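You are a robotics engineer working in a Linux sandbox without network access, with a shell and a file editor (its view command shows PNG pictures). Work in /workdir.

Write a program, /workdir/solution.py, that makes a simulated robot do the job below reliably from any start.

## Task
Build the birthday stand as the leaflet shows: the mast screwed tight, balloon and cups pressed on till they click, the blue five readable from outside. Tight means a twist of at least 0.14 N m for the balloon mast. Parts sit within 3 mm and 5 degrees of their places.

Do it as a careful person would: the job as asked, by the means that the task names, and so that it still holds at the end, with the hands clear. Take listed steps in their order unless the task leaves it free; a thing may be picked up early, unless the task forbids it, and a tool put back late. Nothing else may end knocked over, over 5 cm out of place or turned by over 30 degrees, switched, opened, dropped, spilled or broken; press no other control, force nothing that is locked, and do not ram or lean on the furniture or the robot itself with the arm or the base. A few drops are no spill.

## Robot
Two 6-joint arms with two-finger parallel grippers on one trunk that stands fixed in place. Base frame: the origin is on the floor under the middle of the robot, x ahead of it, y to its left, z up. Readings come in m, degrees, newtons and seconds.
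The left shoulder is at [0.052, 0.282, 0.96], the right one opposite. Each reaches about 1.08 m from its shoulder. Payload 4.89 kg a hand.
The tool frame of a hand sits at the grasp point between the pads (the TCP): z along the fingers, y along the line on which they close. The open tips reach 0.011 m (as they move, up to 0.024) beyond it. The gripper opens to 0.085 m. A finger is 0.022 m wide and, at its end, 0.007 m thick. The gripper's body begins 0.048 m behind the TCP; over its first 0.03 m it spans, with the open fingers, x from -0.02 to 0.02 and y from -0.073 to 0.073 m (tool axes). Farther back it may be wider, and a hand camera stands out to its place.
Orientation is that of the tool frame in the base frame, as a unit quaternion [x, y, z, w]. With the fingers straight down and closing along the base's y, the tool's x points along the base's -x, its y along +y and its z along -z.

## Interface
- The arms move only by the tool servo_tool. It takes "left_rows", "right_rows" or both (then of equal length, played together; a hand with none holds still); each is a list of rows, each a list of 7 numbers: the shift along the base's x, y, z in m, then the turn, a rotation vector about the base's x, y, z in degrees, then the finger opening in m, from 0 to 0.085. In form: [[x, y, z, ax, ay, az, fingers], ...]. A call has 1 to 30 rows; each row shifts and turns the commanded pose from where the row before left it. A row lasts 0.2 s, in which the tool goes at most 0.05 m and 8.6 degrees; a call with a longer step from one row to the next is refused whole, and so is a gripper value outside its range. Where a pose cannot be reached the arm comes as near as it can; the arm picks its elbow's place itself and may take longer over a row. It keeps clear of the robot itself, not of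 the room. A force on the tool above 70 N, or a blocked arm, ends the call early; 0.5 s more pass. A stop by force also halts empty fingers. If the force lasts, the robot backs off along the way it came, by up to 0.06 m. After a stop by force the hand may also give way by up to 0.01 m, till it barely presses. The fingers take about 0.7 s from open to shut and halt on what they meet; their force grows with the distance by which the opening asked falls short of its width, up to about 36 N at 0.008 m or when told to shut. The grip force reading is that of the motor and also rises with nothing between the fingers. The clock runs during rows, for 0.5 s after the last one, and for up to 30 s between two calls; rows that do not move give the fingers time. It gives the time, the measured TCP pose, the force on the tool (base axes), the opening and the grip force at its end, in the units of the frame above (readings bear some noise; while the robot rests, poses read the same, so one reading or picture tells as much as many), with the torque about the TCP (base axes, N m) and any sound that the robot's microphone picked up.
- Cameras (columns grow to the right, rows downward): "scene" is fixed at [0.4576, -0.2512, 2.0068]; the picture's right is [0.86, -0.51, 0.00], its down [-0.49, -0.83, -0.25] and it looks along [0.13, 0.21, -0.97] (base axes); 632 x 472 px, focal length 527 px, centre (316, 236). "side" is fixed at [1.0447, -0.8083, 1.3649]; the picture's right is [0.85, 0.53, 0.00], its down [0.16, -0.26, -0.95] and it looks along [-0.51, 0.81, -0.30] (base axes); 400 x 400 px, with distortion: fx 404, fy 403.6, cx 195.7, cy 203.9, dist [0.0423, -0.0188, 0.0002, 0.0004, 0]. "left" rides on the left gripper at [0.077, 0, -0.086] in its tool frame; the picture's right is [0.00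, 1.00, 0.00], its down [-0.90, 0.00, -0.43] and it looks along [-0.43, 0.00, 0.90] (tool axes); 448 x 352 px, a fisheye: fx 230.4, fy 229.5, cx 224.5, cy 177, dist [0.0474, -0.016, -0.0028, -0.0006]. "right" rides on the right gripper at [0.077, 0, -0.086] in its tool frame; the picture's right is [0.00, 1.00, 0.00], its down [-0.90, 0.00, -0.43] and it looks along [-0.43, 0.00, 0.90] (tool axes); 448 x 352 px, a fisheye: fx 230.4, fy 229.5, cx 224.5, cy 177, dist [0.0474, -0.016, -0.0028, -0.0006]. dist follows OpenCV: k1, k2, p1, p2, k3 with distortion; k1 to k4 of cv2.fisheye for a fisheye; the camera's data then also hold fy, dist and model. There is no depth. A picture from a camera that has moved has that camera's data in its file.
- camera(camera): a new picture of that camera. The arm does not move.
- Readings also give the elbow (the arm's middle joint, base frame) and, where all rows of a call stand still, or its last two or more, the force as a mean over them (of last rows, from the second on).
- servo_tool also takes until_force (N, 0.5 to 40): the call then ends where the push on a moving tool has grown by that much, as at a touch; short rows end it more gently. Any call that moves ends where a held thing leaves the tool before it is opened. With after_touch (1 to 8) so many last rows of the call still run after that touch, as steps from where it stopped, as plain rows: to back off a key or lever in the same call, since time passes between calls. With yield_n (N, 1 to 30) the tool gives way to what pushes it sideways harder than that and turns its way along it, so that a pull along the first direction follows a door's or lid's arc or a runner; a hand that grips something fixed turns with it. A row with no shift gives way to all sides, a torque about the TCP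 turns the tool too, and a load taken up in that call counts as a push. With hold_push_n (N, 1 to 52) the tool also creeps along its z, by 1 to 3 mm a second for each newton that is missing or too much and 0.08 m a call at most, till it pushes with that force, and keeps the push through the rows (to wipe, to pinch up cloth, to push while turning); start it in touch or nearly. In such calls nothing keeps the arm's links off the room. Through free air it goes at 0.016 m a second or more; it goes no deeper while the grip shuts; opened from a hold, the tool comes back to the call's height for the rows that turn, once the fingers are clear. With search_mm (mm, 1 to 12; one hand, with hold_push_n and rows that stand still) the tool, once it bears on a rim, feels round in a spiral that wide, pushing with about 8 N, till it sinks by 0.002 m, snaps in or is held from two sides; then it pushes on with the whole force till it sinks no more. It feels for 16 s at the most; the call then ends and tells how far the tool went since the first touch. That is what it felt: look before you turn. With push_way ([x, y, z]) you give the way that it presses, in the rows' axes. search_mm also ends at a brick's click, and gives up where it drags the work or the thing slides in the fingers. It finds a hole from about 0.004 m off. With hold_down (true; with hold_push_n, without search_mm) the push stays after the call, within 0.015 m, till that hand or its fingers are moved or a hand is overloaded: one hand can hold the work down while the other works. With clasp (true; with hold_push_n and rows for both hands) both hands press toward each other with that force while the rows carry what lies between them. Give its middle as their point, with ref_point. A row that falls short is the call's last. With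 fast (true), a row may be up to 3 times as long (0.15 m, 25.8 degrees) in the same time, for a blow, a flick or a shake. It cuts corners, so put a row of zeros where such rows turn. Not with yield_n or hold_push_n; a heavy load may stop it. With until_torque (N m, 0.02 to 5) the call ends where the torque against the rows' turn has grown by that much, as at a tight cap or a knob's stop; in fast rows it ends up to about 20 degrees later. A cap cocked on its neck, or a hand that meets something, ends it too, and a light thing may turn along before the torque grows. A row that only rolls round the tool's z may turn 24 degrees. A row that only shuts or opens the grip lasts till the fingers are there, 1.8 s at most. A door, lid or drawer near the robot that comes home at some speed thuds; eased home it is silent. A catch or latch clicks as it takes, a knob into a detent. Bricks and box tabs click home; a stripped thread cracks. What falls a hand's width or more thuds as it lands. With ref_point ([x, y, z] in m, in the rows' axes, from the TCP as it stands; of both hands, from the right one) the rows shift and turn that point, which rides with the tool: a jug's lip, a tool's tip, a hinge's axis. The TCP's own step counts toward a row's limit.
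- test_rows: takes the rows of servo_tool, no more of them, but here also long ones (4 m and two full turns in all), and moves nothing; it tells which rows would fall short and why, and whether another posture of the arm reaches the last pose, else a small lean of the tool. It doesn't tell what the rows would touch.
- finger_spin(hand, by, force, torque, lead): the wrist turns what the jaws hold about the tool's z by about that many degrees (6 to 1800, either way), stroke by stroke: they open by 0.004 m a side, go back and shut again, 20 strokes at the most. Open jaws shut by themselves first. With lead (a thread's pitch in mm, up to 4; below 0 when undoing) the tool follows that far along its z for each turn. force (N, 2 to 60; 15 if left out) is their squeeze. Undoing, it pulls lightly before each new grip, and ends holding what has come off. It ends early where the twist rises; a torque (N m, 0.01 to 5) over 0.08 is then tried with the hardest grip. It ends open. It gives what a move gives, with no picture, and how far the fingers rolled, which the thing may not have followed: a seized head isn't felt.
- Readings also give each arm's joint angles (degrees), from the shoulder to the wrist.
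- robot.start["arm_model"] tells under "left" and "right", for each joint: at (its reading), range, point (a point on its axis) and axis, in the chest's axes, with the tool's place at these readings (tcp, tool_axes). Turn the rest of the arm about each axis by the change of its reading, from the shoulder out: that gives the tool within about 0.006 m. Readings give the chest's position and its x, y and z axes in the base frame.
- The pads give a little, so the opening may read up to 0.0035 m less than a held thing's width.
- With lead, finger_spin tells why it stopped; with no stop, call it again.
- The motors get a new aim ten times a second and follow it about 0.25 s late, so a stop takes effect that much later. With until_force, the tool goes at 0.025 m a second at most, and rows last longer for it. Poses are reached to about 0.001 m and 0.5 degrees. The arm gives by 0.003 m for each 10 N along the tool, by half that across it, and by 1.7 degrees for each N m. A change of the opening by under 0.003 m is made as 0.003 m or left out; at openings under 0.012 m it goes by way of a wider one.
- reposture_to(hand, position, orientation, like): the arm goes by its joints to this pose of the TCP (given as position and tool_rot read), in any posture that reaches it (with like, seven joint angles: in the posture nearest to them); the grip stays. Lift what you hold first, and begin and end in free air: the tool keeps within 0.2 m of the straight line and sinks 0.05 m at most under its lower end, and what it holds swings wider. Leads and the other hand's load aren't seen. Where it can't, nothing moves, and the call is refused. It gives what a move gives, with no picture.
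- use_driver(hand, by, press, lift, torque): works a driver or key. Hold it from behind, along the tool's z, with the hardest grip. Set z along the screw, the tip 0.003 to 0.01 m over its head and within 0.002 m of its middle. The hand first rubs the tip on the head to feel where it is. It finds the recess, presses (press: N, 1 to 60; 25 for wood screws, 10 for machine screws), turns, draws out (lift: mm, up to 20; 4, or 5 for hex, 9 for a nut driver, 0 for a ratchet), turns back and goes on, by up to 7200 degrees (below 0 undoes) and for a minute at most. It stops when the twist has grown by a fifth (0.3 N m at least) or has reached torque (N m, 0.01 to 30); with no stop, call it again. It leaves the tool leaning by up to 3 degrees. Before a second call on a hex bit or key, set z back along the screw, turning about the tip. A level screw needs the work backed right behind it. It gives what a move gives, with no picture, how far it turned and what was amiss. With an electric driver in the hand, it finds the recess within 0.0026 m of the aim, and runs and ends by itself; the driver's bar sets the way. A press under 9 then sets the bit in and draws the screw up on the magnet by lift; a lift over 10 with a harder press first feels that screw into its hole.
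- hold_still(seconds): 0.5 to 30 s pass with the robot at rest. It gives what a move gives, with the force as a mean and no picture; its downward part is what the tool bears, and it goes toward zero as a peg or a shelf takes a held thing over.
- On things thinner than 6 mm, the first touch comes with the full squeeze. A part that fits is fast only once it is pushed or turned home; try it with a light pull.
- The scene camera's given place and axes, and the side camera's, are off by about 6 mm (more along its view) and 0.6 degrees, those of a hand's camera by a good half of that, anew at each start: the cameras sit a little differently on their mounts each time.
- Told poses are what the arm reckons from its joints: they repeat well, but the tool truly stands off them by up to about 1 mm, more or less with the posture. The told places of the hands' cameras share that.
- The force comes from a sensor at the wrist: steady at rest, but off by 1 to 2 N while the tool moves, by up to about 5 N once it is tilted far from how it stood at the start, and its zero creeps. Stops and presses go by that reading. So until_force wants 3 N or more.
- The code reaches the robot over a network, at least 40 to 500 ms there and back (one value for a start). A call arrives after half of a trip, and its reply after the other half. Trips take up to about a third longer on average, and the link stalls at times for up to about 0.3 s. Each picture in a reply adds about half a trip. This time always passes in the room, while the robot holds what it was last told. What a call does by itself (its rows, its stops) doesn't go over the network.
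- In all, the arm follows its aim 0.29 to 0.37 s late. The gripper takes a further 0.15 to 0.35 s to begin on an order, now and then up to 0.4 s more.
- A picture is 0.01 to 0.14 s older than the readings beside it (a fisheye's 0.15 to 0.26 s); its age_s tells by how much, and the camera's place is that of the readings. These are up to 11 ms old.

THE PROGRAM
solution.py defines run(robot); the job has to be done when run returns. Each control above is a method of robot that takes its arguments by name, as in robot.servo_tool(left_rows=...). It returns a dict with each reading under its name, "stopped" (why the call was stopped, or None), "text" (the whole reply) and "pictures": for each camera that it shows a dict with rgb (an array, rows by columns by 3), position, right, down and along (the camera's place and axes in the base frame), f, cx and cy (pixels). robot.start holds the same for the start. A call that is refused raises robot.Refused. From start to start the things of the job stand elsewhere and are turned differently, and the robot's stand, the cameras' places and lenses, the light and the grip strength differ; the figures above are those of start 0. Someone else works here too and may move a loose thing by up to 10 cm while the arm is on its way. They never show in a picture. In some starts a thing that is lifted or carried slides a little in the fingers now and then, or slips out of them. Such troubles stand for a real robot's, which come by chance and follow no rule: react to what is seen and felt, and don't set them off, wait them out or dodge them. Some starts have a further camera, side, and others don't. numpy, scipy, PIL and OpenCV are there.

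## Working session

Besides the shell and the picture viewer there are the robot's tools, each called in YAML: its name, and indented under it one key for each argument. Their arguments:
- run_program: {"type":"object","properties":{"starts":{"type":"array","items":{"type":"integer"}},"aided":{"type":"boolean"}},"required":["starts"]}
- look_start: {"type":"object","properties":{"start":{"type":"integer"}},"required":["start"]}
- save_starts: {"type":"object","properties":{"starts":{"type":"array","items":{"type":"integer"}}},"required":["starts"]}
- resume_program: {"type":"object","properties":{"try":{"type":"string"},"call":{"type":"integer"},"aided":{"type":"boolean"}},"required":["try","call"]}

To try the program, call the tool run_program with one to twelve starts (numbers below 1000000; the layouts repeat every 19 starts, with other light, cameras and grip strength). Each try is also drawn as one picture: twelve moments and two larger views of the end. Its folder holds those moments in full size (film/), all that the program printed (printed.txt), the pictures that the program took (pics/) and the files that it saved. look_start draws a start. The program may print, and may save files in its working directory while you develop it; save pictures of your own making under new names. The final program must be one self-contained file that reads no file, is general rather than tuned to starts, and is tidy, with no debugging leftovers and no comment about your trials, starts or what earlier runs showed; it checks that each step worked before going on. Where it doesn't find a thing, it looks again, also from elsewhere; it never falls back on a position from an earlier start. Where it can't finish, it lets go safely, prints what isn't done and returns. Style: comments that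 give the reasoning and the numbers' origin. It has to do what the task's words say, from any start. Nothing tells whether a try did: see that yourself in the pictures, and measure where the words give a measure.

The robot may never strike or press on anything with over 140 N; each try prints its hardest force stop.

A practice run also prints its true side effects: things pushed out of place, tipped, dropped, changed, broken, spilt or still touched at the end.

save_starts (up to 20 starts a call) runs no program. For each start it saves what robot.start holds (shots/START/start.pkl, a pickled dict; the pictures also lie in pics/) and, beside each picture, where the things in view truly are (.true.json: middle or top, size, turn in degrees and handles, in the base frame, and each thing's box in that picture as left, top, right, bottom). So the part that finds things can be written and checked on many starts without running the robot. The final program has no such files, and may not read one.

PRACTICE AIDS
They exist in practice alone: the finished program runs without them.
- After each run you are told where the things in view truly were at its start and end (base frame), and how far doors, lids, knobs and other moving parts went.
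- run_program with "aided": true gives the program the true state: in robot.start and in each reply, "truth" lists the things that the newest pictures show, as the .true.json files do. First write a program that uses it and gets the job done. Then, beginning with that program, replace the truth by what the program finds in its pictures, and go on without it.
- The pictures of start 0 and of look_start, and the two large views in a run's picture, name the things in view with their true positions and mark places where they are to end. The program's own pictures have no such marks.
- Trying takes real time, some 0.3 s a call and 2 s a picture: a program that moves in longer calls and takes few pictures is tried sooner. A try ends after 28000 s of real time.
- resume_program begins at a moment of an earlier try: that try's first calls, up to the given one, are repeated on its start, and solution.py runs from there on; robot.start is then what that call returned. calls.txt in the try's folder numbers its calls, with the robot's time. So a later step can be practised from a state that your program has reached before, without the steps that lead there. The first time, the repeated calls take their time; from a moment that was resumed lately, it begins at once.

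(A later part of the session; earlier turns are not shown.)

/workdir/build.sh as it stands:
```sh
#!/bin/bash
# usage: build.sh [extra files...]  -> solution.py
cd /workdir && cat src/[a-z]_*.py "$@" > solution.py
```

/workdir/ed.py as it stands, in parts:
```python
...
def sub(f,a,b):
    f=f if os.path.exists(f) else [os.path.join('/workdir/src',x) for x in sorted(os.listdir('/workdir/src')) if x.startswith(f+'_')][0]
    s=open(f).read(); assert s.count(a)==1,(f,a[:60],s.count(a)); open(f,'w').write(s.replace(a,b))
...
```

```bash
cd /workdir && cat src/f_table.py src/g_arms.py
```

```text
# ---------------------------------------------------------------------------------------------
# What is known of the table
# ---------------------------------------------------------------------------------------------

LEAST_SCORE = 0.42                          # real parts overlap their outline by 0.5 to 0.9, stray patches by less
LEAST_FIT = 0.35                            # share of an outline that lies on edges when the fit is right
FRONT_OF_ROBOT = 0.26                       # nearer than this, pictures show the robot's own frame


class Table:
    """The stand, the leaflet, the racks and the parts, as last seen."""

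    def __init__(self, level):
        self.level = level
        self.stand = None                   # pose of the middle of its top
        self.leaflet = None
        self.racks = {}
        self.loose = []
        self.mounted = []                   # in the stand's frame
        self.others = []                    # further solids that a plan has to keep clear of
        self.phantoms = []                  # seen from afar, but not there on a closer look
        self.shunned = []                   # tool poses at which the present step has failed
        self.emptied = []                   # points from which parts were taken

    def set_level(self, level):
        """Corrects the table's height. What was placed by the old one has to be seen anew."""
        self.leaflet.pose = pose((level - self.level) * UP) @ self.leaflet.pose
        self.level, self.racks, self.loose = level, {}, []

    def ground(self, kind, p):
        """The height on which a part at about this pose rests, and how deep that is in a rack's hole."""
        middle = carry(p, kind.middle)
        if kind.grips and self.on_stand(middle):
            return self.level + STAND_HEIGHT, 0.0
        if kind.grips and any(rack.blocks()[0].distance(np.r_[middle[:2], self.level + 0.01]) < 0
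                              for rack in self.racks.values()):
            sunk = RACK_HOLE if p[2, 2] > 0.9 else 0.0
            return self.level + RACK_HEIGHT - sunk, sunk
        return self.level, 0.0

    def without(self, *parts):
        """The same record, short of some loose or mounted parts."""
        rest = copy.copy(self)
        rest.loose, rest.mounted = ([p for p in group if p not in parts] for group in (self.loose, self.mounted))
        return rest

    def beside(self, blocks):
        """The same record with some more solids in it."""
        more = copy.copy(self)
        more.others = blocks
        return more

    def of_kind(self, kind):
        return [part for part in self.loose if part.kind is kind]

    def on_stand(self, point):
        return length((point - origin(self.stand))[:2]) < STAND_RADIUS

    def parts(self):
        """Loose and mounted parts in the base frame."""
        return self.loose + [part.moved(self.stand) for part in self.mounted]

    def boards(self):
        """The flat things that parts stand in, over which the fingertips have to work closely."""
        return ([drum(STAND_RADIUS / MM, -STAND_HEIGHT / MM, 0).at(self.stand)]
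                + [block for rack in self.racks.values() for block in rack.blocks()])

    def obstacles(self):
        """All else to keep clear of. What only the scene camera has placed is given more room."""
        return ([drum(4, 0, 12).at(self.stand)] + self.leaflet.blocks(pad=12 * MM) + self.others
                + [block for part in self.loose for block in part.blocks(pad=2 * MM)]
                + [block for part in self.mounted for block in part.blocks(self.stand)])

    def hidden(self, view, point):
        """The pixels in which something nearer may hide a thing at the point."""
        eye = origin(view.pose)
        canvas = view.hidden.copy()
        for part in self.parts():
            if length(part.middle - eye) < length(point - eye):
                view.cover(part.shape(), canvas)
        return cv2.dilate(canvas, np.ones((3, 3), np.uint8))

    def region(self, view, middle, radius):
        """The pixels that show the table within a radius of a point."""
        rows, columns = np.indices(view.size)[:, ::2, ::2]
        spots = view.on_level(np.stack([columns, rows], -1), self.level + 0.02)
        inside = (length(spots[..., :2] - middle[:2]) < radius) & (spots[..., 0] > FRONT_OF_ROBOT)
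        return cv2.resize(inside.astype(np.uint8), view.size[::-1], interpolation=cv2.INTER_NEAREST) > 0

    def fit_stand(self, view, stand, near=None, level=True):
        """Fits the stand by its empty holes and its parts, those near a point counting most.

        Gives its pose and how well the edges agree. To a camera that is not yet calibrated it need
        not seem level, nor at its height.
        """
        taken = [origin(part.pose)[:2] for part in self.mounted]
        sightings = []
        for mark in ([hole for hole in HOLES if all(length(origin(hole.pose)[:2] - spot) > 0.01 for spot in taken)]
                     + [part for part in self.mounted if part.kind is not CANDLE]):
            middle = carry(stand, mark.middle)
            weight = 1.0 if near is None else 0.25 + 2 * np.exp(-length(middle - near) / 0.04)
            sightings.append(Sighting(view, mark, self.without(mark).hidden(view, middle), weight))
        free = 1e-4 if level else 1.0
        step, quality = fit_edges(sightings, lambda step: [stand @ nudge(step)] * len(sightings),
                                  np.array([2, 2, 5 * free, 15 * free, 15 * free, 15]) * 1e-3, 7)
        return stand @ nudge(step), quality

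    def track_stand(self, view, near=None):
        """Corrects the stand's pose if the picture shows it about where it was; tells whether it does."""
        stand, quality = self.fit_stand(view, self.stand, near)
        if quality > LEAST_FIT:
            self.stand = stand
        return quality > LEAST_FIT

    def find_stand(self, view, middle, half, heights=(0,)):
        """The stand's pose, sought afresh within `half` of a point and at these offsets in height, or None."""
        guesses = [guess_stand(view, np.r_[middle[:2], self.level + STAND_HEIGHT + h], half) for h in heights]
        fits = [self.fit_stand(view, guess, level=len(heights) == 1) for guess in guesses if guess is not None]
        stand, quality = max(fits, key=lambda fit: fit[1], default=(None, 0.0))
        return stand if quality > LEAST_FIT else None

    def find_leaflet(self, view):
        """Finds the leaflet, unless it still is where it was."""
        if self.leaflet is not None and slide(view, self.leaflet, view.hidden, 3).score > 0.45:
            return
        region = self.region(view, origin(self.stand), 0.6)
        fits = []
        for patch in detect(view, LEAFLET, view.hidden, region, self.ground, self.level, 2):
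            # Glare beside it can pull the overlap askew, so its edges choose among the headings.
            for facing in heading(patch.middle - origin(self.stand)) - 90 + np.arange(-60, 61, 10):
                guess = match(view, view.shown['leaflet'], view.hidden, LEAFLET, [turn('z', facing)],
                              patch.middle, 0.15, self.ground)
                if guess.score > 0.55:
                    fits.append(slide(view, guess, view.hidden, 20))
        self.leaflet = max((fit for fit in fits if fit.score > 0.35), key=lambda fit: fit.score, default=self.leaflet)

    def find_racks(self, view):
        """Seeks each rack under the parts that come in it, or where it last was."""
        hidden = view.cover([piece for part in self.parts() for piece in part.pieces()], view.hidden.copy())
        for kind, tenants in zip(RACKS, ((CANDLE,), (STAR, HEART))):
            seeds = [part.middle for part in self.loose if part.kind in tenants]
            seeds = [self.racks[kind].middle] if kind in self.racks else [np.median(seeds, axis=0)] if seeds else []
            for seed in seeds:
                rough = match_any_way(view, view.shown['rack'], hidden, kind, seed, self.ground)
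                if rough.score > 0.55:
                    self.racks[kind] = slide(view, rough, hidden, 4)

    def spot(self, view, kinds, middle, radius, phantoms=(), least=LEAST_SCORE):
        """The loose parts of some kinds in a region of a picture, the surest first."""
        hidden = view.cover([SHEET.at(self.leaflet.pose).skin(0.05)], view.hidden.copy())
        view.cover([piece for part in self.mounted for piece in part.pieces(self.stand)], hidden)
        hidden = cv2.dilate(hidden, np.ones((5, 5), np.uint8))
        region = self.region(view, middle, radius)
        rivals = []
        for kind in kinds:
            for rough in detect(view, kind, hidden, region, self.ground, self.level, 10):
                if rough.score > 0.3:       # a real part has both the colour and the edges; glare has no edges
                    fit = slide(view, rough, hidden, 3)
                    doubts = sum(other.kind is kind and length(other.middle - fit.middle) < 25 * MM
                                 for other in phantoms)
                    rivals.append(replace(fit, score=np.sqrt(rough.score * fit.score) * 0.6 ** doubts))
        found, claimed = [], np.zeros(view.size, np.uint8)
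        for part in sorted(rivals, key=lambda part: -part.score):      # kinds of like colour: the better fit wins
            own = view.cover(part.pieces(), np.zeros(view.size, np.uint8))
            if part.score > least and (own & claimed).sum() < 0.5 * own.sum():
                found.append(part)
                claimed |= own
        return found

    def note(self, found, wanted):
        """Takes in newly seen parts. Those seen earlier stay until more of their kind are known than there are."""
        earlier = [old for old in self.loose if all(length((old.middle - new.middle)[:2]) > 20 * MM for new in found)]
        self.loose = [part for kind, count in wanted.items()
                      for part in [part for part in found + earlier if part.kind is kind][:count]]


# ---------------------------------------------------------------------------------------------
# Moving the arms
# ---------------------------------------------------------------------------------------------

# Swung outward and high, the arms hide nothing on the table from the scene camera.
PARKED = np.array([-30.0, -15, 75, 60, 90, 0])
# How far a point of the arm or hand moves at most for a turn of each joint, m per radian.
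LEVERS = np.array([0.9, 0.9, 0.6, 0.35, 0.25, 0.11])
TRANSIT_GAP = 14 * MM                       # room kept on a long move, where the arm lags and cuts corners
TRANSIT_HEIGHT = 70 * MM                    # clears loose parts even where someone has moved them


def stride(a, b):
    return np.radians(np.abs(a - b)) @ LEVERS


def between(a, b, count):
    """Poses evenly along the straight way from a to b, both included."""
    share = np.linspace(0, 1, count)[:, None]
    spin = Rotation.from_matrix(b[:3, :3] @ a[:3, :3].T).as_rotvec()
    return pose(origin(a) + share * (origin(b) - origin(a)), Rotation.from_rotvec(share * spin).as_matrix() @ a[:3, :3])


def leg(hand, a, b, count):
    """Postures from a to b: those of the tool's straight way if the arm can follow that, else even joint steps."""
    ends = arm_at(hand, np.array([a, b]))[0]
    q, slack = joints_for(hand, between(*ends, 24))
    if slack[1:-1].min() > 0 and np.abs(np.diff([a, *q, b], axis=0)).max() < 20:
        return joints_for(hand, between(*ends, count))[0]
    return np.linspace(a, b, count)


def arm_blocks(hand, q, opening):
    tool, rods = arm_at(hand, q)
    return [rod(*r) for r in rods] + [block.at(tool) for block in gripper_blocks(opening)]


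class Shape:
    """One arm as padded points, with its fingers at each of the openings and perhaps a load."""

    def __init__(self, hand, openings, load=None):
        self.hand = hand
        points, pads = zip(*(gripper_points(round(opening, 3)) for opening in openings))
        if load is not None:
            points, pads = (*points, carry(load.pose, load.kind.skin)), (*pads, np.zeros(len(load.kind.skin)))
        self.points, unique = np.unique(np.concatenate(points), axis=0, return_index=True)
        self.pads = np.concatenate(pads)[unique]

    def at(self, q):
        tool, rods = arm_at(self.hand, q)
        share = np.linspace(0, 1, 8)[:, None]
        links = [a[..., None, :] + share * (b - a)[..., None, :] for a, b, _ in rods]
        return (np.concatenate([carry(tool, self.points)] + links, -2),
                np.r_[self.pads, np.repeat([radius for _, _, radius in rods], len(share))])


def find_route(shape, start, goal, blocks, table):
    """Joint postures to pass on the way to the goal: the shortest chain of clear legs."""
    def clear(a, b):
        q = leg(shape.hand, a, b, int(stride(a, b) / 0.022) + 2)
        points, pads = shape.at(q)
        hand = points[:, :len(shape.points)]
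        gone = np.r_[0, np.cumsum(length(np.diff(hand, axis=0)).mean(1))]
        # An end may lie closer to things than a long move should; the demand grows from there.
        for room, wanted, slope in ((hand[..., 2].min(1) - table, TRANSIT_HEIGHT, 0.5),
                                    ((points[..., 2] - pads).min(1) - table, TRANSIT_GAP, 0.1),
                                    (gaps(points, pads, blocks), TRANSIT_GAP, 0.1)):
            need = np.full(len(q), wanted)
            if a is start:
                need = np.minimum(need, room[0] - 1.5 * MM + slope * np.maximum(gone - 0.02, 0))
            if b is goal:
                need = np.minimum(need, room[-1] - 1.5 * MM + slope * np.maximum(gone[-1] - gone - 0.02, 0))
            if (room < need).any():
                return False
        return True

    stops = [PARKED]
    for end, other in ((start, goal), (goal, start)):
        tool = arm_at(shape.hand, end)[0]
        ways = [UP * h for h in (0.03, 0.06, 0.1, 0.15, 0.22)] + [-z_axis(tool) * h for h in (0.04, 0.09)]
        q, slack = joints_for(shape.hand, pose(ways) @ tool)
        raised = [end - lift * np.array([0, 1, 0, 1, 0, 0]) for lift in (10, 20, 30)]
        stops += list(q[slack > 0]) + raised + [np.r_[r[:3], other[3:]] for r in raised]
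    scatter = np.random.default_rng(0).normal(size=(60, 6)) * [20, 10, 15, 20, 20, 40]
    stops += list(np.linspace(start, goal, 60) + scatter - [0, 15, 0, 15, 0, 0])
    nodes = [start, goal] + [np.clip(q, JOINT_LOW, JOINT_HIGH) for q in stops]
    queue, reached = [(0.0, 0.0, [0])], set()
    while queue:
        _, cost, path = heapq.heappop(queue)
        here = nodes[path[-1]]
        if path[-1] in reached or (len(path) > 1 and not clear(nodes[path[-2]], here)):
            continue
        if here is goal:
            return [nodes[i] for i in path[1:]]
        reached.add(path[-1])
        for i in set(range(len(nodes))) - reached:
            further = cost + stride(here, nodes[i]) + 0.1       # each stop costs about as long as 0.1 m
            heapq.heappush(queue, (further + stride(nodes[i], goal), further, path + [i]))
    return None


class Arms:
    """The robot's controls in terms of poses, with what each hand was last told and holds."""

    def __init__(self, robot):
        self.robot = robot
        self.reading = robot.start
        self.order = {hand: min(self.width(hand), 0.085) for hand in HANDS}
        self.load = dict.fromkeys(HANDS)
        self.heard = []
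        self.unloaded = 0.0

    def tool(self, hand):
        return pose(self.reading[hand + '_position'], Rotation.from_quat(self.reading[hand + '_tool_rot']).as_matrix())

    def joints(self, hand):
        q = joints_for(hand, self.tool(hand))[0]
        q[5] += 360 * round((self.reading[hand + '_joint angles'][-1] - q[5]) / 360)    # the wrist may be wound further
        return q

    def width(self, hand):
        return self.reading[hand + '_gripper_width']

    def force(self, hand):
        return np.array(self.reading[hand + '_force'])

    def blocks(self, hand):
        return arm_blocks(hand, self.joints(hand), self.width(hand))

    def call(self, control, **arguments):
        try:
            self.reading = getattr(self.robot, control)(**arguments)
        except self.robot.Refused as refusal:
            raise Setback(f'{control} was refused: {refusal}') from refusal
        self.heard.append(str(self.reading.get('heard')))
        return self.reading

    def clicked(self):
        return any(word in sound for sound in self.heard for word in ('snap', 'click'))

    def play(self, hand, steps, **options):
        """Runs rows (shift and rotation vector); tells whether they ran to their end."""
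        rows = [[*map(float, step), float(self.order[hand])] for step in steps]
        for first in range(0, len(rows), 30):
            if self.call('servo_tool', **{hand + '_rows': rows[first:first + 30]}, **options)['stopped']:
                return False
        return True

    def rest(self, hand, rows=2, **options):
        return self.play(hand, np.zeros((rows, 6)), **options)

    def set_fingers(self, hand, opening):
        self.order[hand] = opening
        self.rest(hand, 1)

    def follow(self, hand, path, pace, **options):
        """Follows path(count), a list of poses, with as few rows as the pace (m a row) allows."""
        count = 2
        while True:
            poses = path(count)
            shifts = np.diff(origin(poses), axis=0)
            spins = Rotation.from_matrix((poses[1:] @ inverse(poses[:-1]))[:, :3, :3]).as_rotvec(degrees=True)
            excess = max(length(shifts).max() / pace, length(spins).max() / 8.3)    # a row may turn 8.6 degrees
            if excess <= 1:
                return self.play(hand, np.c_[shifts, spins], **options)
            count = max(count + 1, int((count - 1) * min(excess, 4)) + 1)

    def line(self, hand, goal, pace=0.02, **options):
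        here = self.tool(hand)
        return self.follow(hand, lambda count: between(here, goal, count), pace, **options)

    def shift(self, hand, way, pace=0.02, **options):
        return self.line(hand, pose(way) @ self.tool(hand), pace, **options)

    def travel(self, hand, goal, table):
        """Moves to the joint posture `goal`, round what is on the table and round the other arm."""
        start = self.joints(hand)
        if stride(start, goal) > 2 * MM:
            shape = Shape(hand, [self.width(hand)], self.load[hand])
            blocks = table.boards() + table.obstacles() if table.leaflet else []
            route = find_route(shape, start, goal, blocks + self.blocks(OTHER[hand]), table.level)
            if route is None:
                raise Setback(f'no clear way for the {hand} arm')
            for stop in route:
                here = self.joints(hand)
                if not self.follow(hand, lambda count: arm_at(hand, leg(hand, here, stop, count))[0], 0.045):
                    raise Setback(f'the {hand} arm was stopped on its way: {self.reading["stopped"]}')
```

```bash
cd /workdir && cat src/h_plan.py; cat replay.py; cat /tmp/t11.py; cat show.sh; cat ed.py
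```

```text
# ---------------------------------------------------------------------------------------------
# Choosing grips, hand-overs and viewpoints. Costs are on one scale, where 1 is a mild drawback.
# ---------------------------------------------------------------------------------------------

BACK_OFF = 55 * MM                          # the straight way into and out of a grip
LIFT = 30 * MM                              # takes any part out of its hole in a rack
HOVER = 32 * MM                             # this far over its seat, a held part leaves the seat in view
MARGINS = {20 * MM: 0.0, 10 * MM: 0.7}      # by how much the open fingers exceed the part, and the cost
RELEASE = 10 * MM                           # by how much they open to let go
HAND_OVER_COST = 4.0

COMPASS = turn('z', np.arange(0, 360, 30))
ATTITUDES = np.concatenate([COMPASS] + [(COMPASS[:, None] @ turn('y', lean) @ COMPASS).reshape(-1, 4, 4)
                                        for lean in (20, 40, 60, 80)]) @ DOWN


@dataclass
class Option:
    """A pose for a hand, with what it costs."""
    cost: float
    hand: str
    tool: np.ndarray = None
    opening: float = 0.0
    grip: Grip = None


def cheapest(options):
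    return min(options, key=lambda option: option.cost)


def backed(tool, distance):
    return tool @ pose((0, 0, -distance))


def raised(tool, height):
    return pose(height * UP) @ tool


def tilt(tool):
    return angle(z_axis(tool), -UP)


def hovering(tool, kind):
    """From the tool's pose with a part at home, its pose for a look at both the part and the seat."""
    away = 15 * MM * unit(tool[..., :3, 0] * [1, 1, 0])
    return pose((kind.entry - kind.seat + HOVER) * UP - away) @ tool


def strain(hand, tools):
    """The cost of the postures alone: infinite out of reach, and rising toward the joints' limits."""
    slack = joints_for(hand, tools)[1]
    return np.where(slack > 0, (tilt(tools) / 45) ** 2 + 1.5 * ramp(slack, 20, 0) ** 2, np.inf)


def aversion(tools, table):
    """The cost of going about a thing in nearly the way that has just failed."""
    return sum(2 * ramp(swing(tools, failed), 50, 0) * (length(origin(tools - failed)) < 0.1) for failed in table.shunned)


def crowding(shape, tools, table, wanted=15 * MM):
    """The cost of how near the arm comes to things; infinite if it may touch them."""
    points, pads = shape.at(joints_for(shape.hand, tools)[0])
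    beside = gaps(points, pads, table.obstacles(), wanted)
    below = np.minimum(gaps(points, pads, table.boards(), wanted), (points[..., 2] - pads).min(-1) - table.level)
    cost = 4 * ramp(beside, wanted, 0) ** 2 + ramp(below, wanted / 4, 0)
    return np.where((beside > wanted / 15) & (below > wanted / 30), cost, np.inf)


def best_way(shape, ways, table):
    """Of several ways, each a stack of poses that begins with the grip, the cheapest as an Option."""
    costs = strain(shape.hand, ways).max(-1) + aversion(ways[:, 0], table)
    best = Option(np.inf, shape.hand)
    for index in np.argsort(costs):
        if costs[index] >= best.cost:
            break
        cost = costs[index] + crowding(shape, ways[index], table).max()
        if cost < best.cost:
            best = Option(cost, shape.hand, ways[index, 0])
    return best


def nearest(tools, tool):
    """Of like poses, those within 20 degrees of an earlier choice, if there is one."""
    return tools if tool is None else tools[swing(tools, tool) < max(20, swing(tools, tool).min() + 1)]


def way_to_take(table, part, hand, grip, like=None):
    tools = nearest(part.pose @ part.kind.twins @ grip.approach, like)
    tools = tools[tilt(tools) < 62]
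    best = Option(np.inf, hand)
    if not len(tools) or (grip.skew and part.pose[2, 2] > 0.5):
        return best
    ways = np.stack([backed(tools, d) for d in np.linspace(0, BACK_OFF, 4)] + [raised(tools, LIFT)], 1)
    for margin, penalty in MARGINS.items():
        opening = grip.width + margin + 32 * MM * np.tan(np.radians(abs(grip.skew)))    # a slanting pad is 32 mm long
        if best.cost > penalty + strain(hand, ways).max(-1).min():
            found = best_way(Shape(hand, [grip.width, opening]), ways, table.without(part))
            best = cheapest([best, Option(found.cost + penalty + grip.cost, hand, found.tool, opening, grip)])
    return best


def way_to_place(table, goal, hand, held, width, like=None):
    """How a hand sets a part home, given the part's pose in the tool frame."""
    kind = goal.kind
    tools = nearest(table.stand @ goal.pose @ kind.twins @ inverse(held), like)
    if tilt(tools[0]) > kind.lean + (0 if like is None else 8):     # a measured hold is never quite the planned one
        return Option(np.inf, hand)
    ways = np.stack([tools, backed(tools, BACK_OFF / 2), backed(tools, BACK_OFF),
                     raised(tools, kind.entry - kind.seat + 5 * MM), hovering(tools, kind)], 1)
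    return best_way(Shape(hand, [width, width + RELEASE]), ways, table)


def ways_to_place(table, goal, hand):
    """For each grip that serves to place the part, how the hand would do it; the cheapest first."""
    options = []
    for grip in goal.kind.grips:
        way = way_to_place(table, goal, hand, inverse(grip.tool), grip.width)
        options.append(Option(way.cost + grip.cost, hand, way.tool, grip=grip))
    return sorted((option for option in options if option.cost < np.inf), key=lambda option: option.cost)


def way_to_press(table, goal, hand):
    """How the shut fingertips come down on top of a part at its place; leaning, they touch with an edge."""
    turns = ANY_WAY if goal.kind.round else turn('z', [0, 180])     # the tips' width goes along a figure's top
    tips = np.array([turn('x', lean) @ pose((0, 5.5 * MM * np.sign(lean), 0)) for lean in (0, -10, 10, -20, 20)])
    top = table.stand @ goal.pose @ pose(goal.kind.skin[:, 2].max() * UP)
    tools = backed((top @ turns[:, None] @ tips).reshape(-1, 4, 4) @ DOWN, fingertip(0))
    return best_way(Shape(hand, [0]), np.stack([tools, raised(tools, LIFT)], 1), table.without(goal))


def way_to_put_down(table, hand, load, width):
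    """How a hand lays its load on the table, at a free spot between the stand and where parts came from."""
    kind, middle = load.kind, origin(table.stand)
    spots = np.array([spot for end in table.emptied for spot in np.linspace(end, middle, 8)[:4]])
    spots[:, 2] = table.level
    room = gaps(spots[:, None], kind.radius, table.boards() + table.obstacles(), 0.05)
    rests = [resting(kind, turn('z', a) @ rest, spots[room.argmax()], table.ground).pose
             for rest in kind.rests[:2] for a in range(0, 360, 30)]
    tools = (np.array(rests)[:, None] @ kind.twins @ inverse(load.pose)).reshape(-1, 4, 4)
    tools = raised(tools[tilt(tools) < 62], 3 * MM)
    return best_way(Shape(hand, [width, width + RELEASE]), np.stack([tools, raised(tools, LIFT), backed(tools, BACK_OFF)], 1), table)


def way_to_pass(table, giver, load, width, grip):
    """Where two hands meet so that the taker gets `grip` on the giver's load: an Option for each, or None."""
    taker, opening = OTHER[giver], grip.width + 16 * MM
    shapes = Shape(giver, [width, width + RELEASE], load), Shape(taker, [grip.width, opening])
    # First the grippers alone: the taker comes in, then the giver opens and draws back.
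    relative = load.pose @ load.kind.twins @ grip.tool
    giving = [block.at(pose((0, 0, -d))) for w, d in ((width, 0), (width + RELEASE, 0), (width + RELEASE, 0.02))
              for block in gripper_blocks(w)]
    room = np.min([gaps(carry(backed(relative, d), shapes[1].points), shapes[1].pads, giving, 0.01)
                   for d in (0, 0.02)], axis=0)
    chosen = np.argsort(-room)[:4]
    chosen = chosen[room[chosen] > 2 * MM]
    if not len(chosen):
        return None
    # Then the arms, low over the stand, so that a part that slips out stays on the table.
    offsets = np.array(list(itertools.product((-0.14, -0.07, 0), (-0.08, 0, 0.08), (0.1, 0.16, 0.22))))
    gives = (pose(origin(table.stand) + offsets)[:, None] @ ATTITUDES).reshape(-1, 4, 4)
    costs = strain(giver, gives) + strain(giver, backed(gives, BACK_OFF))
    costs = costs / 2 + np.repeat(6 * length(offsets), len(ATTITUDES))
    gives, costs = gives[costs < np.inf], costs[costs < np.inf]
    takes = gives[:, None] @ relative[chosen]
    costs = (costs[:, None] + np.maximum(strain(taker, takes), strain(taker, backed(takes, BACK_OFF)))
             + 2 * ramp(room[chosen], 0.01, 0))
    for index, twin in zip(*np.unravel_index(np.argsort(costs, axis=None)[:400], costs.shape)):
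        give, take = gives[index], takes[index, twin]
        if costs[index, twin] == np.inf:
            break
        if all(crowding(shape, np.array([tool, backed(tool, BACK_OFF)]), table, wanted=0.03).max() < 1
               for shape, tool in zip(shapes, (give, take))) and arms_apart(shapes, (give, take)):
            return (Option(costs[index, twin], giver, give), Option(costs[index, twin], taker, take, opening, grip))
    return None


def arms_apart(shapes, tools):
    """Whether each arm and hand keeps well off the other arm's links."""
    postures = [joints_for(shape.hand, tool)[0] for shape, tool in zip(shapes, tools)]
    return all(gaps(*shapes[a].at(postures[a]), [rod(*r) for r in arm_at(shapes[b].hand, postures[b])[1]]) > 0.025
               for a, b in ((0, 1), (1, 0)))


def plan_hand_over(table, goal, giver, load, width, placings=None):
    """The cheapest hand-over after which the other hand can place the load: Options for both, or None."""
    for placing in (ways_to_place(table, goal, OTHER[giver]) if placings is None else placings)[:8]:
        meeting = way_to_pass(table, giver, load, width, placing.grip)
        if meeting:
            meeting[0].cost += placing.cost
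            return meeting
    return None


def plan_taking(table, part, goal, hands=HANDS):
    """The best way to take a part, counting in what it then costs to get it home."""
    table = table.without(part)
    placings = {hand: ways_to_place(table, goal, hand) for hand in HANDS}
    best = Option(np.inf, hands[0])
    for placing in sorted((p for hand in hands for p in placings[hand]), key=lambda p: p.cost):
        if placing.cost < best.cost:
            way = way_to_take(table, part, placing.hand, placing.grip)
            way.cost += placing.cost - placing.grip.cost
            best = cheapest([best, way])
    if best.cost > HAND_OVER_COST + 2:
        ways = [way_to_take(table, part, hand, grip) for hand in hands for grip in part.kind.grips]
        for way in sorted(ways, key=lambda way: way.cost):
            if way.cost + HAND_OVER_COST + 2 < best.cost:
                meeting = plan_hand_over(table, goal, way.hand, Part(part.kind, inverse(way.grip.tool)),
                                         way.grip.width, placings[OTHER[way.hand]])
                way.cost += HAND_OVER_COST + (meeting[0].cost / 2 if meeting else np.inf)
                best = cheapest([best, way])
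    return best


def looking_along(sights):
    """A measure for `viewpoint` that favours any of some directions of sight."""
    return lambda tools, sight: angle(sight[:, None], sights).min(1) / 20


def slanting(headings, dip):
    """Directions of sight, dipping below the level."""
    return (turn('z', headings) @ turn('y', dip))[..., :3, 0]


def viewpoint(table, shape, point, distance, misfit, subject=None):
    """A tool pose from which the hand's camera has a free view of a point.

    misfit(tools, sights) tells how far each falls short of the kind of view that is wanted.
    """
    attitudes = ATTITUDES[tilt(ATTITUDES) < 65]
    tools, costs = [], []
    for farther, higher in itertools.product((1, 1.25, 1.6), (0, 16)):      # the point may be higher in the picture
        spot = origin(HAND_CAMERA @ turn('x', higher) @ pose((0, 0, farther * distance)))
        tools.append(pose(point) @ attitudes @ pose(-spot))
        costs.append(np.full(len(attitudes), 3 * (farther - 1) + higher / 32))
    tools = np.concatenate(tools)
    eyes = origin(tools @ HAND_CAMERA)
    costs = (np.concatenate(costs) + strain(shape.hand, tools) / 2 + misfit(tools, point - eyes) ** 2
             + aversion(tools, table))
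    best, obstacles = Option(np.inf, shape.hand), table.without(subject).obstacles()
    for index in np.argsort(costs):
        if costs[index] >= best.cost:
            break
        cost = costs[index] + 3 * ramp(gaps(np.linspace(point, eyes[index], 16)[2:], 0, obstacles), 0.02, 0.005)
        if cost < best.cost:
            cost += crowding(shape, tools[index], table, wanted=0.04)
            best = cheapest([best, Option(cost, shape.hand, tools[index])])
    if best.tool is None:
        raise Setback(f'the {shape.hand} camera cannot get a view of {np.round(point, 2)}')
    return best.tool
from data import *
KINDS={k.name:k for k in (MAST,BALLOON,CUP,CANDLE,STAR,HEART,FIVE,LEAFLET)}
def P(p): return None if p is None else Part(KINDS[p[0]],p[1].copy(),*p[2:])
class Stub:
    Refused=Exception
    def __init__(s,reading,pic=None): s.start=reading; s.pic=pic
    def camera(s,camera): return dict(pictures={camera:s.pic})
    def servo_tool(s,**k): return dict(s.start,stopped=None)
def eyes_at(rec):
    st=rec['state']; a=Arms(Stub(st['reading'],rec.get('pic'))); t=Table(st['level']); t.stand=st['stand']; t.leaflet=P(st['leaflet'])
    t.racks={RACKS[i]:Part(RACKS[i],p) for i,p in st['racks'].items()}; t.loose=[P(p) for p in st['loose']]; t.mounted=[P(p) for p in st['mounted']]
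    a.load={h:P(p) for h,p in st['load'].items()}; e=Eyes(a,t); e.trim=dict(st['trim']); return e
def load(run): return pickle.load(open(glob.glob(f'/workdir/runs/{run}*/log.pkl')[0],'rb'))
def view_of(L,i):
    v=eyes_at(L[i]).look(*L[i]['args'][:2]); v.truth=L[i]['truth']; return v
def args_of(L,rec,e):
    def dec(x):
        if isinstance(x,list): return [dec(y) for y in x]
        if isinstance(x,tuple) and x[0]=='view': return view_of(L,x[1])
        if isinstance(x,tuple) and x[0]=='part':
            p=P(x[1]); return next((q for q in e.table.loose+e.table.mounted if q.kind is p.kind and np.allclose(q.pose,p.pose)),p)
        return collections.Counter(g.kind for g in leaflet_steps())-collections.Counter(g.kind for g in e.table.mounted) if x is None else x
    return [dec(x) for x in rec['args']]
def panel(v,part,size=300,name=None,grow=1.4):
    half=grow*part.kind.radius*v.scale(part.middle); a=crop(v,part.middle,half,size,[part])
    import copy; w=copy.copy(v); w.rgb=evid(v,[name or part.kind.name])[...,::-1].astype(np.float32); return [a,crop(w,part.middle,half,size,[part])]
def truth_err(v,part):
    c=[t for t in v.truth if NAMES.get(t['name'])==part.kind.name]
    if not c: return None
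    mid=carry(part.pose,(part.kind.skin.min(0)+part.kind.skin.max(0))/2*[0,0,1]); t=min(c,key=lambda t:length(np.array(t['centre'])-mid))
    return (mid-t['centre'])*1000,float(angle(z_axis(part.pose),UP))-t['tilt'],(float(heading(part.pose[:3,0]))-t['yaw']+180)%360-180
import sys,time; sys.path[:0]=['/workdir']
from replay import *
import lib
L=load(sys.argv[1]); ims=[]; show=[int(x) for x in sys.argv[2:]]
G=Eyes.locate.__globals__; fits=[]; old=G['settle']
def spy(*a,**k): r=old(*a,**k); fits.append(r); return r
G['settle']=spy
for r in L:
    if r['what'] not in('measure_load','seen_home','locate'): continue
    e=eyes_at(r); a=args_of(L,r,e); fits.clear(); t=time.time()
    try: res=getattr(e,r['what'])(*a)
    except Setback as s: res='SETBACK'
    vs=a[1] if r['what']=='measure_load' else a[0] if r['what']=='locate' else [a[0]]
    p=res if isinstance(res,Part) else max(fits,key=lambda f:f.score); er=truth_err(vs[-1],p)
    print(r['n'],r['what'],p.kind.name,'%.2f'%p.score,'' if isinstance(res,Part) or res is None else res,er and (np.round(er[0],1),round(er[1],1),round(er[2])),'%.1fs'%(time.time()-t))
    if r['n'] in show:
        for v in vs: ims+=panel(v,p,250)[:1]
if ims: mont(ims,6,1)
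#!/bin/bash
# show.sh RUN [from-regex] : compact view of a run's log
grep -v "until_force': 6" runs/$1*/dbg.txt | grep -v " survey " | sed -e "s/'//g; s/hold_push_n/push/; s/until_force/uf/; s/hand: [a-z]*, by: 540, force: 15, //; s/, lead: 1.25//; s/  */ /g" | cut -c1-125
import os
def sub(f,a,b):
    f=f if os.path.exists(f) else [os.path.join('/workdir/src',x) for x in sorted(os.listdir('/workdir/src')) if x.startswith(f+'_')][0]
    s=open(f).read(); assert s.count(a)==1,(f,a[:60],s.count(a)); open(f,'w').write(s.replace(a,b))
def between(f,a,b,new):
    f=f if os.path.exists(f) else [os.path.join('/workdir/src',x) for x in sorted(os.listdir('/workdir/src')) if x.startswith(f+'_')][0]
    s=open(f).read(); assert s.count(a)==1,(f,a[:60],s.count(a)); i=s.index(a); j=len(s) if b is None else s.index(b,i+1); open(f,'w').write(s[:i]+new+s[j:])
```

```bash
cd /workdir && python3 - <<'E'
from ed import *
sub('/tmp/t11.py',"vs=a[1] if r['what']=='measure_load' else a[0] if r['what']=='locate' else [a[0]]","vs=a[1] if r['what']=='measure_load' else a[0]")
E
./build.sh exp/dbg.py && python3 -c "import ast;ast.parse(open('solution.py').read())" && timeout 200 python3 fake.py 0 2>&1 | tail -8; cat data.py lib.py
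```

```text
12 retries; Not done: balloon, cup, cup, cup, cup, cup, star, heart, five, candle, candle, candle, candle, candle. ; real 103
from lib import *
def start(n): return pickle.load(open(f'/workdir/shots/{n}/start.pkl','rb'))
def things(n,cam=None):
    T={}
    for f in sorted(glob.glob(f'/workdir/shots/{n}/pics/*{cam or ""}.true.json')):
        for t in json.load(open(f))['things']: T[(t['name'],tuple(t['centre']))]=t
    return list(T.values())
NAMES={'birthday stand':'stand','birthday candle':'candle','wooden five':'five','wooden heart':'heart','wooden star':'star','candle cup':'cup','balloon mast':'mast','wooden balloon':'balloon'}
def standof(n):
    t=[t for t in things(n) if 'stand' in t['name']][0]
    return pose(np.r_[t['centre'][:2],0.996])@turn('z',t['yaw'])
def startview(n,cam='scene'):
    st=start(n); v=View(st['pictures'][cam])
    for h in HANDS:
        T=pose(st[h+'_position'],Rotation.from_quat(st[h+'_tool_rot']).as_matrix())
        v.cover([b.at(STANDING,0.008 if cam=='scene' else 0.003).corners() for b in arm_blocks(h,joints_for(h,T)[0],0.085)[(6 if cam==h else 0):]])
    return v
def evid(v,names):
    pal={'balloon':(255,0,200),'five':(255,120,0),'heart':(0,0,255),'candle':(200,170,255),'star':(0,255,0),'cup':(0,160,255),'mast':(255,255,255),'leaflet':(120,120,120),'rack':(40,70,130),'hole':(255,255,0),'mark':(255,255,255)}
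    im=np.zeros(v.size+(3,),np.float32)
    for k in names: e=v.shown[k][...,None]; im=im*(1-e)+e*pal[k]
    im[v.hidden>0]=im[v.hidden>0]*0.3+(0,50,0)
    return im.astype(np.uint8)
def drawpart(im,v,part,frame=STANDING,sc=1,col=(0,255,0),corner=(0,0),hidden=None):
    p,_=outline(v,part.pieces(frame),np.zeros(v.size,np.uint8) if hidden is None else hidden)
    for u in v.project(p):
        x,y=((u-corner+0.5)*sc-0.5).round().astype(int)
        if 0<=y<im.shape[0] and 0<=x<im.shape[1]: im[y,x]=col
def crop(v,mid,half,size,parts=(),gamma=1):
    c=np.round(v.project(mid)-half); sc=size/(2*half)
    M=np.array([[sc,0,-c[0]*sc+0.5*sc-0.5],[0,sc,-c[1]*sc+0.5*sc-0.5]]); im=cv2.warpAffine(bgr(v.rgb.astype(np.uint8)),M,(size,size),flags=cv2.INTER_CUBIC)
    for p in parts: drawpart(im,v,p,sc=sc,corner=c)
    return im
import glob,sys,pickle,json
for _f in sorted(glob.glob('/workdir/src/[a-z]_*.py')):
    exec(compile(open(_f).read(),_f,'exec'))
from mont import mont
np.set_printoptions(precision=3,suppress=True,linewidth=170)
def bgr(p): return np.ascontiguousarray((p['rgb'] if isinstance(p,dict) else p)[...,::-1])
```

run_program:
  starts: [21]
  aided: true

```text
start 21: the program ran to its end; ended at 1218 s after 689 calls; force stops 0; side effects: none; picture: runs/020_start21/film.png
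truly, at the start (base frame, m): birthday stand middle [0.638, -0.012, 0.989], turned -45.0 degrees; birthday candle middle [0.391, 0.056, 1.021], turned -45.0 degrees; birthday candle middle [0.431, 0.095, 1.021], turned -45.0 degrees; birthday candle middle [0.47, 0.135, 1.021], turned -45.0 degrees; birthday candle middle [0.51, 0.175, 1.021], turned -45.0 degrees; birthday candle middle [0.549, 0.214, 1.021], turned -45.0 degrees; wooden five middle [0.804, 0.063, 1.004], turned -29.0 degrees; wooden heart middle [0.705, -0.206, 1.003], turned -60.0 degrees; wooden star middle [0.749, -0.181, 1.004], turned -60.0 degrees; candle cup middle [0.547, -0.138, 0.985], turned 90.0 degrees; candle cup middle [0.606, 0.316, 0.985], turned -175.0 degrees; candle cup middle [0.586, -0.186, 0.985], turned 31.0 degrees; candle cup middle [0.467, -0.061, 0.985], turned 140.0 degrees; candle cup middle [0.711, 0.143, 0.985], turned 110.0 degrees; balloon mast middle [0.876, -0.052, 0.982], turned 14.0 degrees; wooden balloon middle [0.867, -0.22, 0.989], turned 22.0 degrees
truly, at the end (base frame, m): birthday stand middle [0.638, -0.012, 0.989], turned -45.0 degrees; birthday candle middle [0.72, -0.054, 1.044], turned 86.0 degrees; birthday candle middle [0.703, 0.053, 1.044], turned -60.0 degrees; birthday candle middle [0.547, -0.027, 1.044], turned -80.0 degrees; birthday candle middle [0.624, -0.103, 1.044], turned 5.0 degrees; birthday candle middle [0.597, 0.069, 1.044], turned 22.0 degrees; wooden five middle [0.573, -0.077, 1.015], turned -45.0 degrees; wooden heart middle [0.653, 0.078, 1.009], turned 171.0 degrees; wooden star middle [0.729, 0.002, 1.01], turned -81.0 degrees; candle cup middle [0.547, -0.027, 0.997], turned -39.0 degrees; candle cup middle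 [0.596, 0.07, 0.998], turned -106.0 degrees; candle cup middle [0.624, -0.103, 0.998], turned -114.0 degrees; candle cup middle [0.72, -0.054, 0.998], turned 159.0 degrees; candle cup middle [0.703, 0.053, 0.998], turned -159.0 degrees; balloon mast middle [0.638, -0.012, 1.052], turned 106.0 degrees; wooden balloon middle [0.638, -0.012, 1.123], turned 60.0 degrees
1 retries; The birthday stand is built. ; real 688
```

```bash
cd /workdir && ./show.sh 020_start21 | head -230
```

```text
calibrated 0.970554444821597 stand [-0.1 0.8] -0.2 {scene: array([ 2.7, -17.8, 3.4]), left: array([-1.7, 1.8, -3.3]), right: 
 #39 confirm mast 0.62 err [ 2.7 -0.9 1. ] tilt 97.0/97 yaw -97/14.0
 #44 locate 0.67 err [-0.7 -0.1 1.9] tilt 96.7/97 yaw -97/14.0
 #57 in right moved [ 2. 0.2 -0.3] 1.2 err [ 0.6 -1.3 0.3] tilt 59.2/60 yaw 119/-32.0
 #72 in left moved [-0.1 0.3 0.9] 0.2 err [0.6 1.9 0.6] tilt 0.3/1 yaw -90/105.0
 #72 aimed tilt 1 stand [0.1 1.2] -0.2
 #75 t138 l {uf: 4} p[ 0.6376 -0.0098 1.0977] F[0.2, 0.5, 0.2] w0.0136 TOUCH 
 #77 t181 l {torque: 0.2} p[ 0.6377 -0.012 1.0961] F[0.3, -0.2, -0.1] w0.0212 540.0
 #78 t229 l {torque: 0.2} p[ 0.6375 -0.012 1.0945] F[0.1, 0.4, 0.5] w0.0212 the twist at the wrist rose to the torque asked f
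 #86 seen_home True err [-0.2 0.7 0.6] tilt 0.0/0 yaw -45/106.0 stand [-0.2 0.7] -0.2
MOUNTED mast felt True
 #95 confirm balloon 0.83 err [-0.7 -1.2 2.1] tilt 79.0/79 yaw -68/22.0
 #100 locate 0.70 err [ 0.5 -1.4 2.4] tilt 79.0/79 yaw -68/22.0
 #114 in right moved [2.9 1.1 0.1] 1.6 err [ 0.8 -0.6 2. ] tilt 1.5/1 yaw -15/60.0
 #114 aimed tilt 60 stand [0.1 0.1] -0.0
 #117 t295 r {uf: 4} p[ 0.6246 -0.0084 1.1362] F[-1.0, 0.6, -4.4] w0.0404 snap TOUCH 
 #125 seen_home True err [-0.2 -0.2 0.6] tilt 0.0/0 yaw -45/60.0 stand [-0.2 -0.2] -0.3
MOUNTED balloon felt True
 #134 confirm cup 0.76 err [-1.5 1.5 0.8] tilt 0.0/0 yaw 0/140.0
 #139 locate 0.60 err [-1.3 0.7 1.7] tilt 0.0/0 yaw -0/140.0
 #153 in right moved [0.9 0.3 0.8] 0.0 err [ 0. -0.9 2.1] tilt 0.1/0 yaw 17/159.0
 #153 aimed tilt 0 stand [-0.5 0.4] -0.2
 #156 t364 r {uf: 4} p[ 0.7178 -0.0541 1.0387] F[0.2, -0.7, 0.6] w0.0188 TOUCH 
 #157 t365 r {push: 8} p[ 0.718 -0.0548 1.0352] F[0.7, -2.6, 2.8] w0.0188 
 #159 t368 r {push: 30} p[ 0.7184 -0.0547 1.0251] F[-1.7, -4.9, 16.2] w0.0188 snap 
 #169 seen_home True err [-0.1 1.2 -0.2] tilt 0.0/1 yaw 63/159.0 stand [-0.2 0.7] 0.2
MOUNTED cup felt True
 #179 confirm cup 0.68 err [-0.8 1.3 0.8] tilt 0.0/0 yaw 0/110.0
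 #184 locate 0.64 err [0.1 1.7 1.1] tilt 0.1/0 yaw -3/110.0
 #198 in left moved [ 0.6 -0.2 1.2] 0.2 err [-0.7 1. 1.5] tilt 0.4/1 yaw 90/-158.0
 #198 aimed tilt 0 stand [-0.1 1.2] -0.1
 #201 t434 l {uf: 4} p[0.7037 0.054 1.0392] F[-0.8, 0.3, 1.0] w0.0188 TOUCH 
 #202 t436 l {push: 8} p[0.703 0.0542 1.0355] F[-3.5, 0.4, 4.8] w0.0188 
 #204 t438 l {push: 30} p[0.7029 0.054 1.0257] F[-5.7, 1.4, 18.2] w0.0188 snap 
 #214 seen_home True err [-0.2 1.2 -0.2] tilt 0.0/0 yaw 135/-159.0 stand [-0. 1.] 0.1
MOUNTED cup felt True
 #223 confirm cup 0.77 err [-0.2 0. 0.8] tilt 0.0/0 yaw 0/-175.0
 #228 locate 0.70 err [-0.1 1.2 1.8] tilt 0.2/0 yaw -0/-175.0
 #242 in left moved [0.3 0. 0.6] 0.5 err [-0.3 0.8 1.7] tilt 0.5/0 yaw 72/-105.0
 #242 aimed tilt 1 stand [-0.1 0.9] -0.2
 #245 t505 l {uf: 4} p[0.5963 0.0713 1.0358] F[0.1, -0.5, 0.6] w0.0188 TOUCH 
 #246 t507 l {push: 8} p[0.5963 0.0712 1.0326] F[-0.3, 0.1, 4.3] w0.0188 
 #248 t509 l {push: 30} p[0.5961 0.0711 1.026 ] F[-2.5, 1.9, 23.4] w0.0188 snap 
 #258 seen_home True err [ 0.8 1.5 -0.2] tilt 0.0/0 yaw -153/-106.0 stand [0. 1.2] -0.4
MOUNTED cup felt True
 #268 confirm cup 0.79 err [0.3 0.6 0.8] tilt 0.0/0 yaw 0/90.0
 #273 locate 0.70 err [0.5 0.6 1. ] tilt 0.1/0 yaw 2/90.0
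 #287 in left moved [-1.5 -0. 0.4] 0.4 err [-0.2 1. 0.6] tilt 0.7/1 yaw -126/-39.0
 #287 aimed tilt 1 stand [0. 0.8] -0.2
 #290 t578 l {uf: 4} p[ 0.5466 -0.0261 1.0354] F[-0.6, 0.6, 0.5] w0.0196 TOUCH 
 #291 t580 l {push: 8} p[ 0.5466 -0.0263 1.0337] F[-1.0, 3.7, 5.8] w0.0196 
 #294 t583 l {push: 30} p[ 0.5466 -0.0262 1.0249] F[-1.8, 2.3, 18.3] w0.0196 snap 
 #304 seen_home True err [-0. 1. -0.2] tilt 0.0/0 yaw -81/-39.0 stand [-0.2 0.6] 0.1
MOUNTED cup felt True
 #315 confirm cup 0.82 err [0.1 0.5 0.8] tilt 0.0/0 yaw 0/31.0
 #320 locate 0.69 err [0. 0.9 1.1] tilt 0.1/0 yaw 2/31.0
 #334 in left moved [-1. -0. 0.8] 0.2 err [-0.3 1.6 1.5] tilt 0.1/1 yaw -144/-114.0
 #334 aimed tilt 0 stand [0.2 0.4] -0.3
 #337 t654 l {uf: 4} p[ 0.6227 -0.1028 1.0365] F[-0.2, -0.1, -0.2] w0.0192 TOUCH 
 #338 t656 l {push: 8} p[ 0.623 -0.1031 1.0342] F[-3.3, 1.4, 6.9] w0.0192 
 #341 t659 l {push: 30} p[ 0.623 -0.103 1.0249] F[-2.1, 2.2, 20.8] w0.0192 snap 
 #351 seen_home True err [-0.9 0.4 -0.2] tilt 0.0/0 yaw -9/-114.0 stand [0.1 0.2] -0.4
MOUNTED cup felt True
 #361 confirm star 0.80 err [-0.5 -1.2 0.6] tilt 0.0/0 yaw 120/-60.0
 #365 locate 0.67 err [-0.7 -1.2 0.3] tilt 0.1/0 yaw 120/-60.0
 #378 in right moved [-0.6 -1.4 0.7] 0.6 err [-1.1 0.1 1.4] tilt 0.6/1 yaw -82/-81.0
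 #378 aimed tilt 29 stand [-1.6 -0. ] 0.0
 #381 t724 r {uf: 4} p[ 0.7296 -0.009 1.0486] F[-0.2, -0.2, 0.3] w0.012 TOUCH 
 #382 t725 r {push: 8} p[ 0.7299 -0.009 1.0402] F[-0.6, 0.3, 0.5] w0.012 
 #383 t727 r {uf: 4} p[ 0.7302 -0.0095 1.0355] F[-1.1, 0.9, 1.4] w0.012 TOUCH 
 #392 seen_home True err [-1.5 0.4 0.6] tilt 0.0/0 yaw 99/-81.0 stand [-1.4 0.1] -0.1
MOUNTED star felt True
 #401 confirm heart 0.75 err [1.1 1. 0.1] tilt 0.0/0 yaw 120/-60.0
 #405 locate 0.58 err [-0.7 0.1 1.6] tilt 0.0/0 yaw 118/-60.0
 #420 in right moved [-2. 0. -0.7] 1.0 err [ 0.3 -0.1 1.3] tilt 1.3/1 yaw -9/171.0
 #420 aimed tilt 31 stand [-0.1 -0.2] -0.1
 #423 t790 r {uf: 4} p[0.6425 0.0803 1.0505] F[-0.6, 1.3, -1.7] w0.012 TOUCH 
 #424 t791 r {push: 8} p[0.6423 0.0803 1.0372] F[-1.1, 1.1, 1.2] w0.012 
 #432 seen_home True err [0.1 0.5 0.1] tilt 0.0/0 yaw 171/171.0 stand [ 0.5 -0.4] -0.1
MOUNTED heart felt True
 #441 confirm five 0.53 err [-0.8 -2.3 0.6] tilt 0.0/0 yaw -173/-29.0
Trying again: the two views of the five disagree.
 #454 confirm five 0.52 err [-0.1 -2.3 0.6] tilt 0.0/0 yaw -169/-29.0
 #458 confirm five 0.83 err [0.5 0.9 0.6] tilt 0.0/0 yaw -34/-29.0
 #462 locate 0.75 err [0.6 0. 0.1] tilt 0.1/0 yaw -31/-29.0
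 #477 in left moved [-0.3 0.6 0.7] 0.3 err [-0.5 -0.2 -0. ] tilt 0.6/1 yaw -45/-45.0
 #477 aimed tilt 40 stand [0.3 0.4] -0.0
 #480 t889 l {uf: 4} p[ 0.5638 -0.0673 1.0331] F[3.0, -1.1, 0.1] w0.012 TOUCH 
 #488 seen_home True err [0.7 0.2 0.6] tilt 0.0/0 yaw -45/-45.0 stand [0.7 0.3] 0.1
 #492 reversed False err [0.8 1.2 0.6] tilt 0.0/0 yaw -45/-45.0
MOUNTED five felt True
 #500 confirm candle 0.77 err [-0.6 -1.1 0.6] tilt 0.0/0 yaw 0/-45.0
 #504 locate 0.71 err [-0.9 0.3 0.8] tilt 0.3/0 yaw -1/-45.0
 #518 in right moved [2.2 0.7 0. ] 0.6 err [-0.2 -0.5 1.3] tilt 0.6/0 yaw 123/86.0
 #518 aimed tilt 1 stand [-1.3 -0.6] 0.0
 #521 t954 r {uf: 4} p[ 0.7204 -0.0551 1.086 ] F[0.6, -0.3, -0.8] w0.0128 TOUCH 
 #522 t956 r {push: 8} p[ 0.7202 -0.0551 1.0733] F[0.7, 0.4, 2.9] w0.0128 
 #531 seen_home True err [-1.4 0.2 0.6] tilt 0.0/0 yaw 63/86.0 stand [-1.5 -0.3] 0.2
MOUNTED candle felt True
 #540 confirm candle 0.76 err [-0.2 1.6 0.6] tilt 0.0/0 yaw 0/-45.0
 #544 locate 0.72 err [-0.3 1.7 0.4] tilt 0.2/0 yaw -0/-45.0
 #558 in left moved [0.1 0.6 0.7] 0.2 err [0. 0.8 1.4] tilt 0.4/0 yaw 0/-59.0
 #558 aimed tilt 0 stand [0.4 0.4] -0.2
 #561 t1016 l {uf: 4} p[0.7035 0.0535 1.0736] F[0.1, 0.3, 0.5] w0.0128 TOUCH 
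 #569 seen_home True err [0.3 0.5 0.6] tilt 0.0/0 yaw 135/-60.0 stand [0.2 0.5] -0.1
MOUNTED candle felt True
 #578 confirm candle 0.76 err [-0. 3.1 0.6] tilt 0.0/0 yaw 0/-45.0
 #582 locate 0.74 err [0.4 1. 0.2] tilt 0.1/0 yaw -2/-45.0
 #596 in left moved [ 0. -0.4 0.9] 0.3 err [0.3 1.2 1.1] tilt 0.2/0 yaw 72/23.0
 #596 aimed tilt 0 stand [0.2 0.8] -0.3
 #599 t1077 l {uf: 4} p[0.5969 0.0699 1.0865] F[0.2, 0.8, -0.4] w0.0128 TOUCH 
 #600 t1078 l {push: 8} p[0.5968 0.07 1.0739] F[-0.1, 0.3, 1.0] w0.0128 
 #608 seen_home True err [-0.6 1.9 0.6] tilt 0.0/0 yaw -153/22.0 stand [-0. 0.9] -0.1
MOUNTED candle felt True
 #617 confirm candle 0.79 err [0.2 1.3 0.6] tilt 0.0/0 yaw -0/-45.0
 #621 locate 0.70 err [0.2 0.8 0.4] tilt 0.2/0 yaw -1/-45.0
 #635 in left moved [-0.1 0.3 0.5] 0.5 err [0.3 0.9 1.5] tilt 0.5/0 yaw -21/-80.0
 #635 aimed tilt 1 stand [0.3 0.7] 0.0
 #638 t1136 l {uf: 4} p[ 0.5467 -0.0262 1.0736] F[-0.4, 0.8, 1.1] w0.0128 TOUCH 
 #646 seen_home True err [1. 2.1 0.6] tilt 0.0/0 yaw -81/-80.0 stand [0.9 1.2] -0.1
MOUNTED candle felt True
 #655 confirm candle 0.79 err [0.1 0.3 0.6] tilt 0.0/0 yaw -0/-45.0
 #660 locate 0.71 err [0.1 0.5 0.9] tilt 0.3/0 yaw 1/-45.0
 #674 in left moved [ 0.4 -0.1 0.6] 0.4 err [0.6 1.2 1.8] tilt 0.4/0 yaw 51/5.0
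 #674 aimed tilt 0 stand [0.5 1.1] 0.0
 #677 t1200 l {uf: 4} p[ 0.6244 -0.1008 1.0734] F[-0.1, 1.0, 0.0] w0.0128 TOUCH 
 #685 seen_home True err [0.3 1.4 0.6] tilt 0.0/0 yaw -9/5.0 stand [0.3 1.3] 0.2
MOUNTED candle felt True
The birthday stand is built.
```

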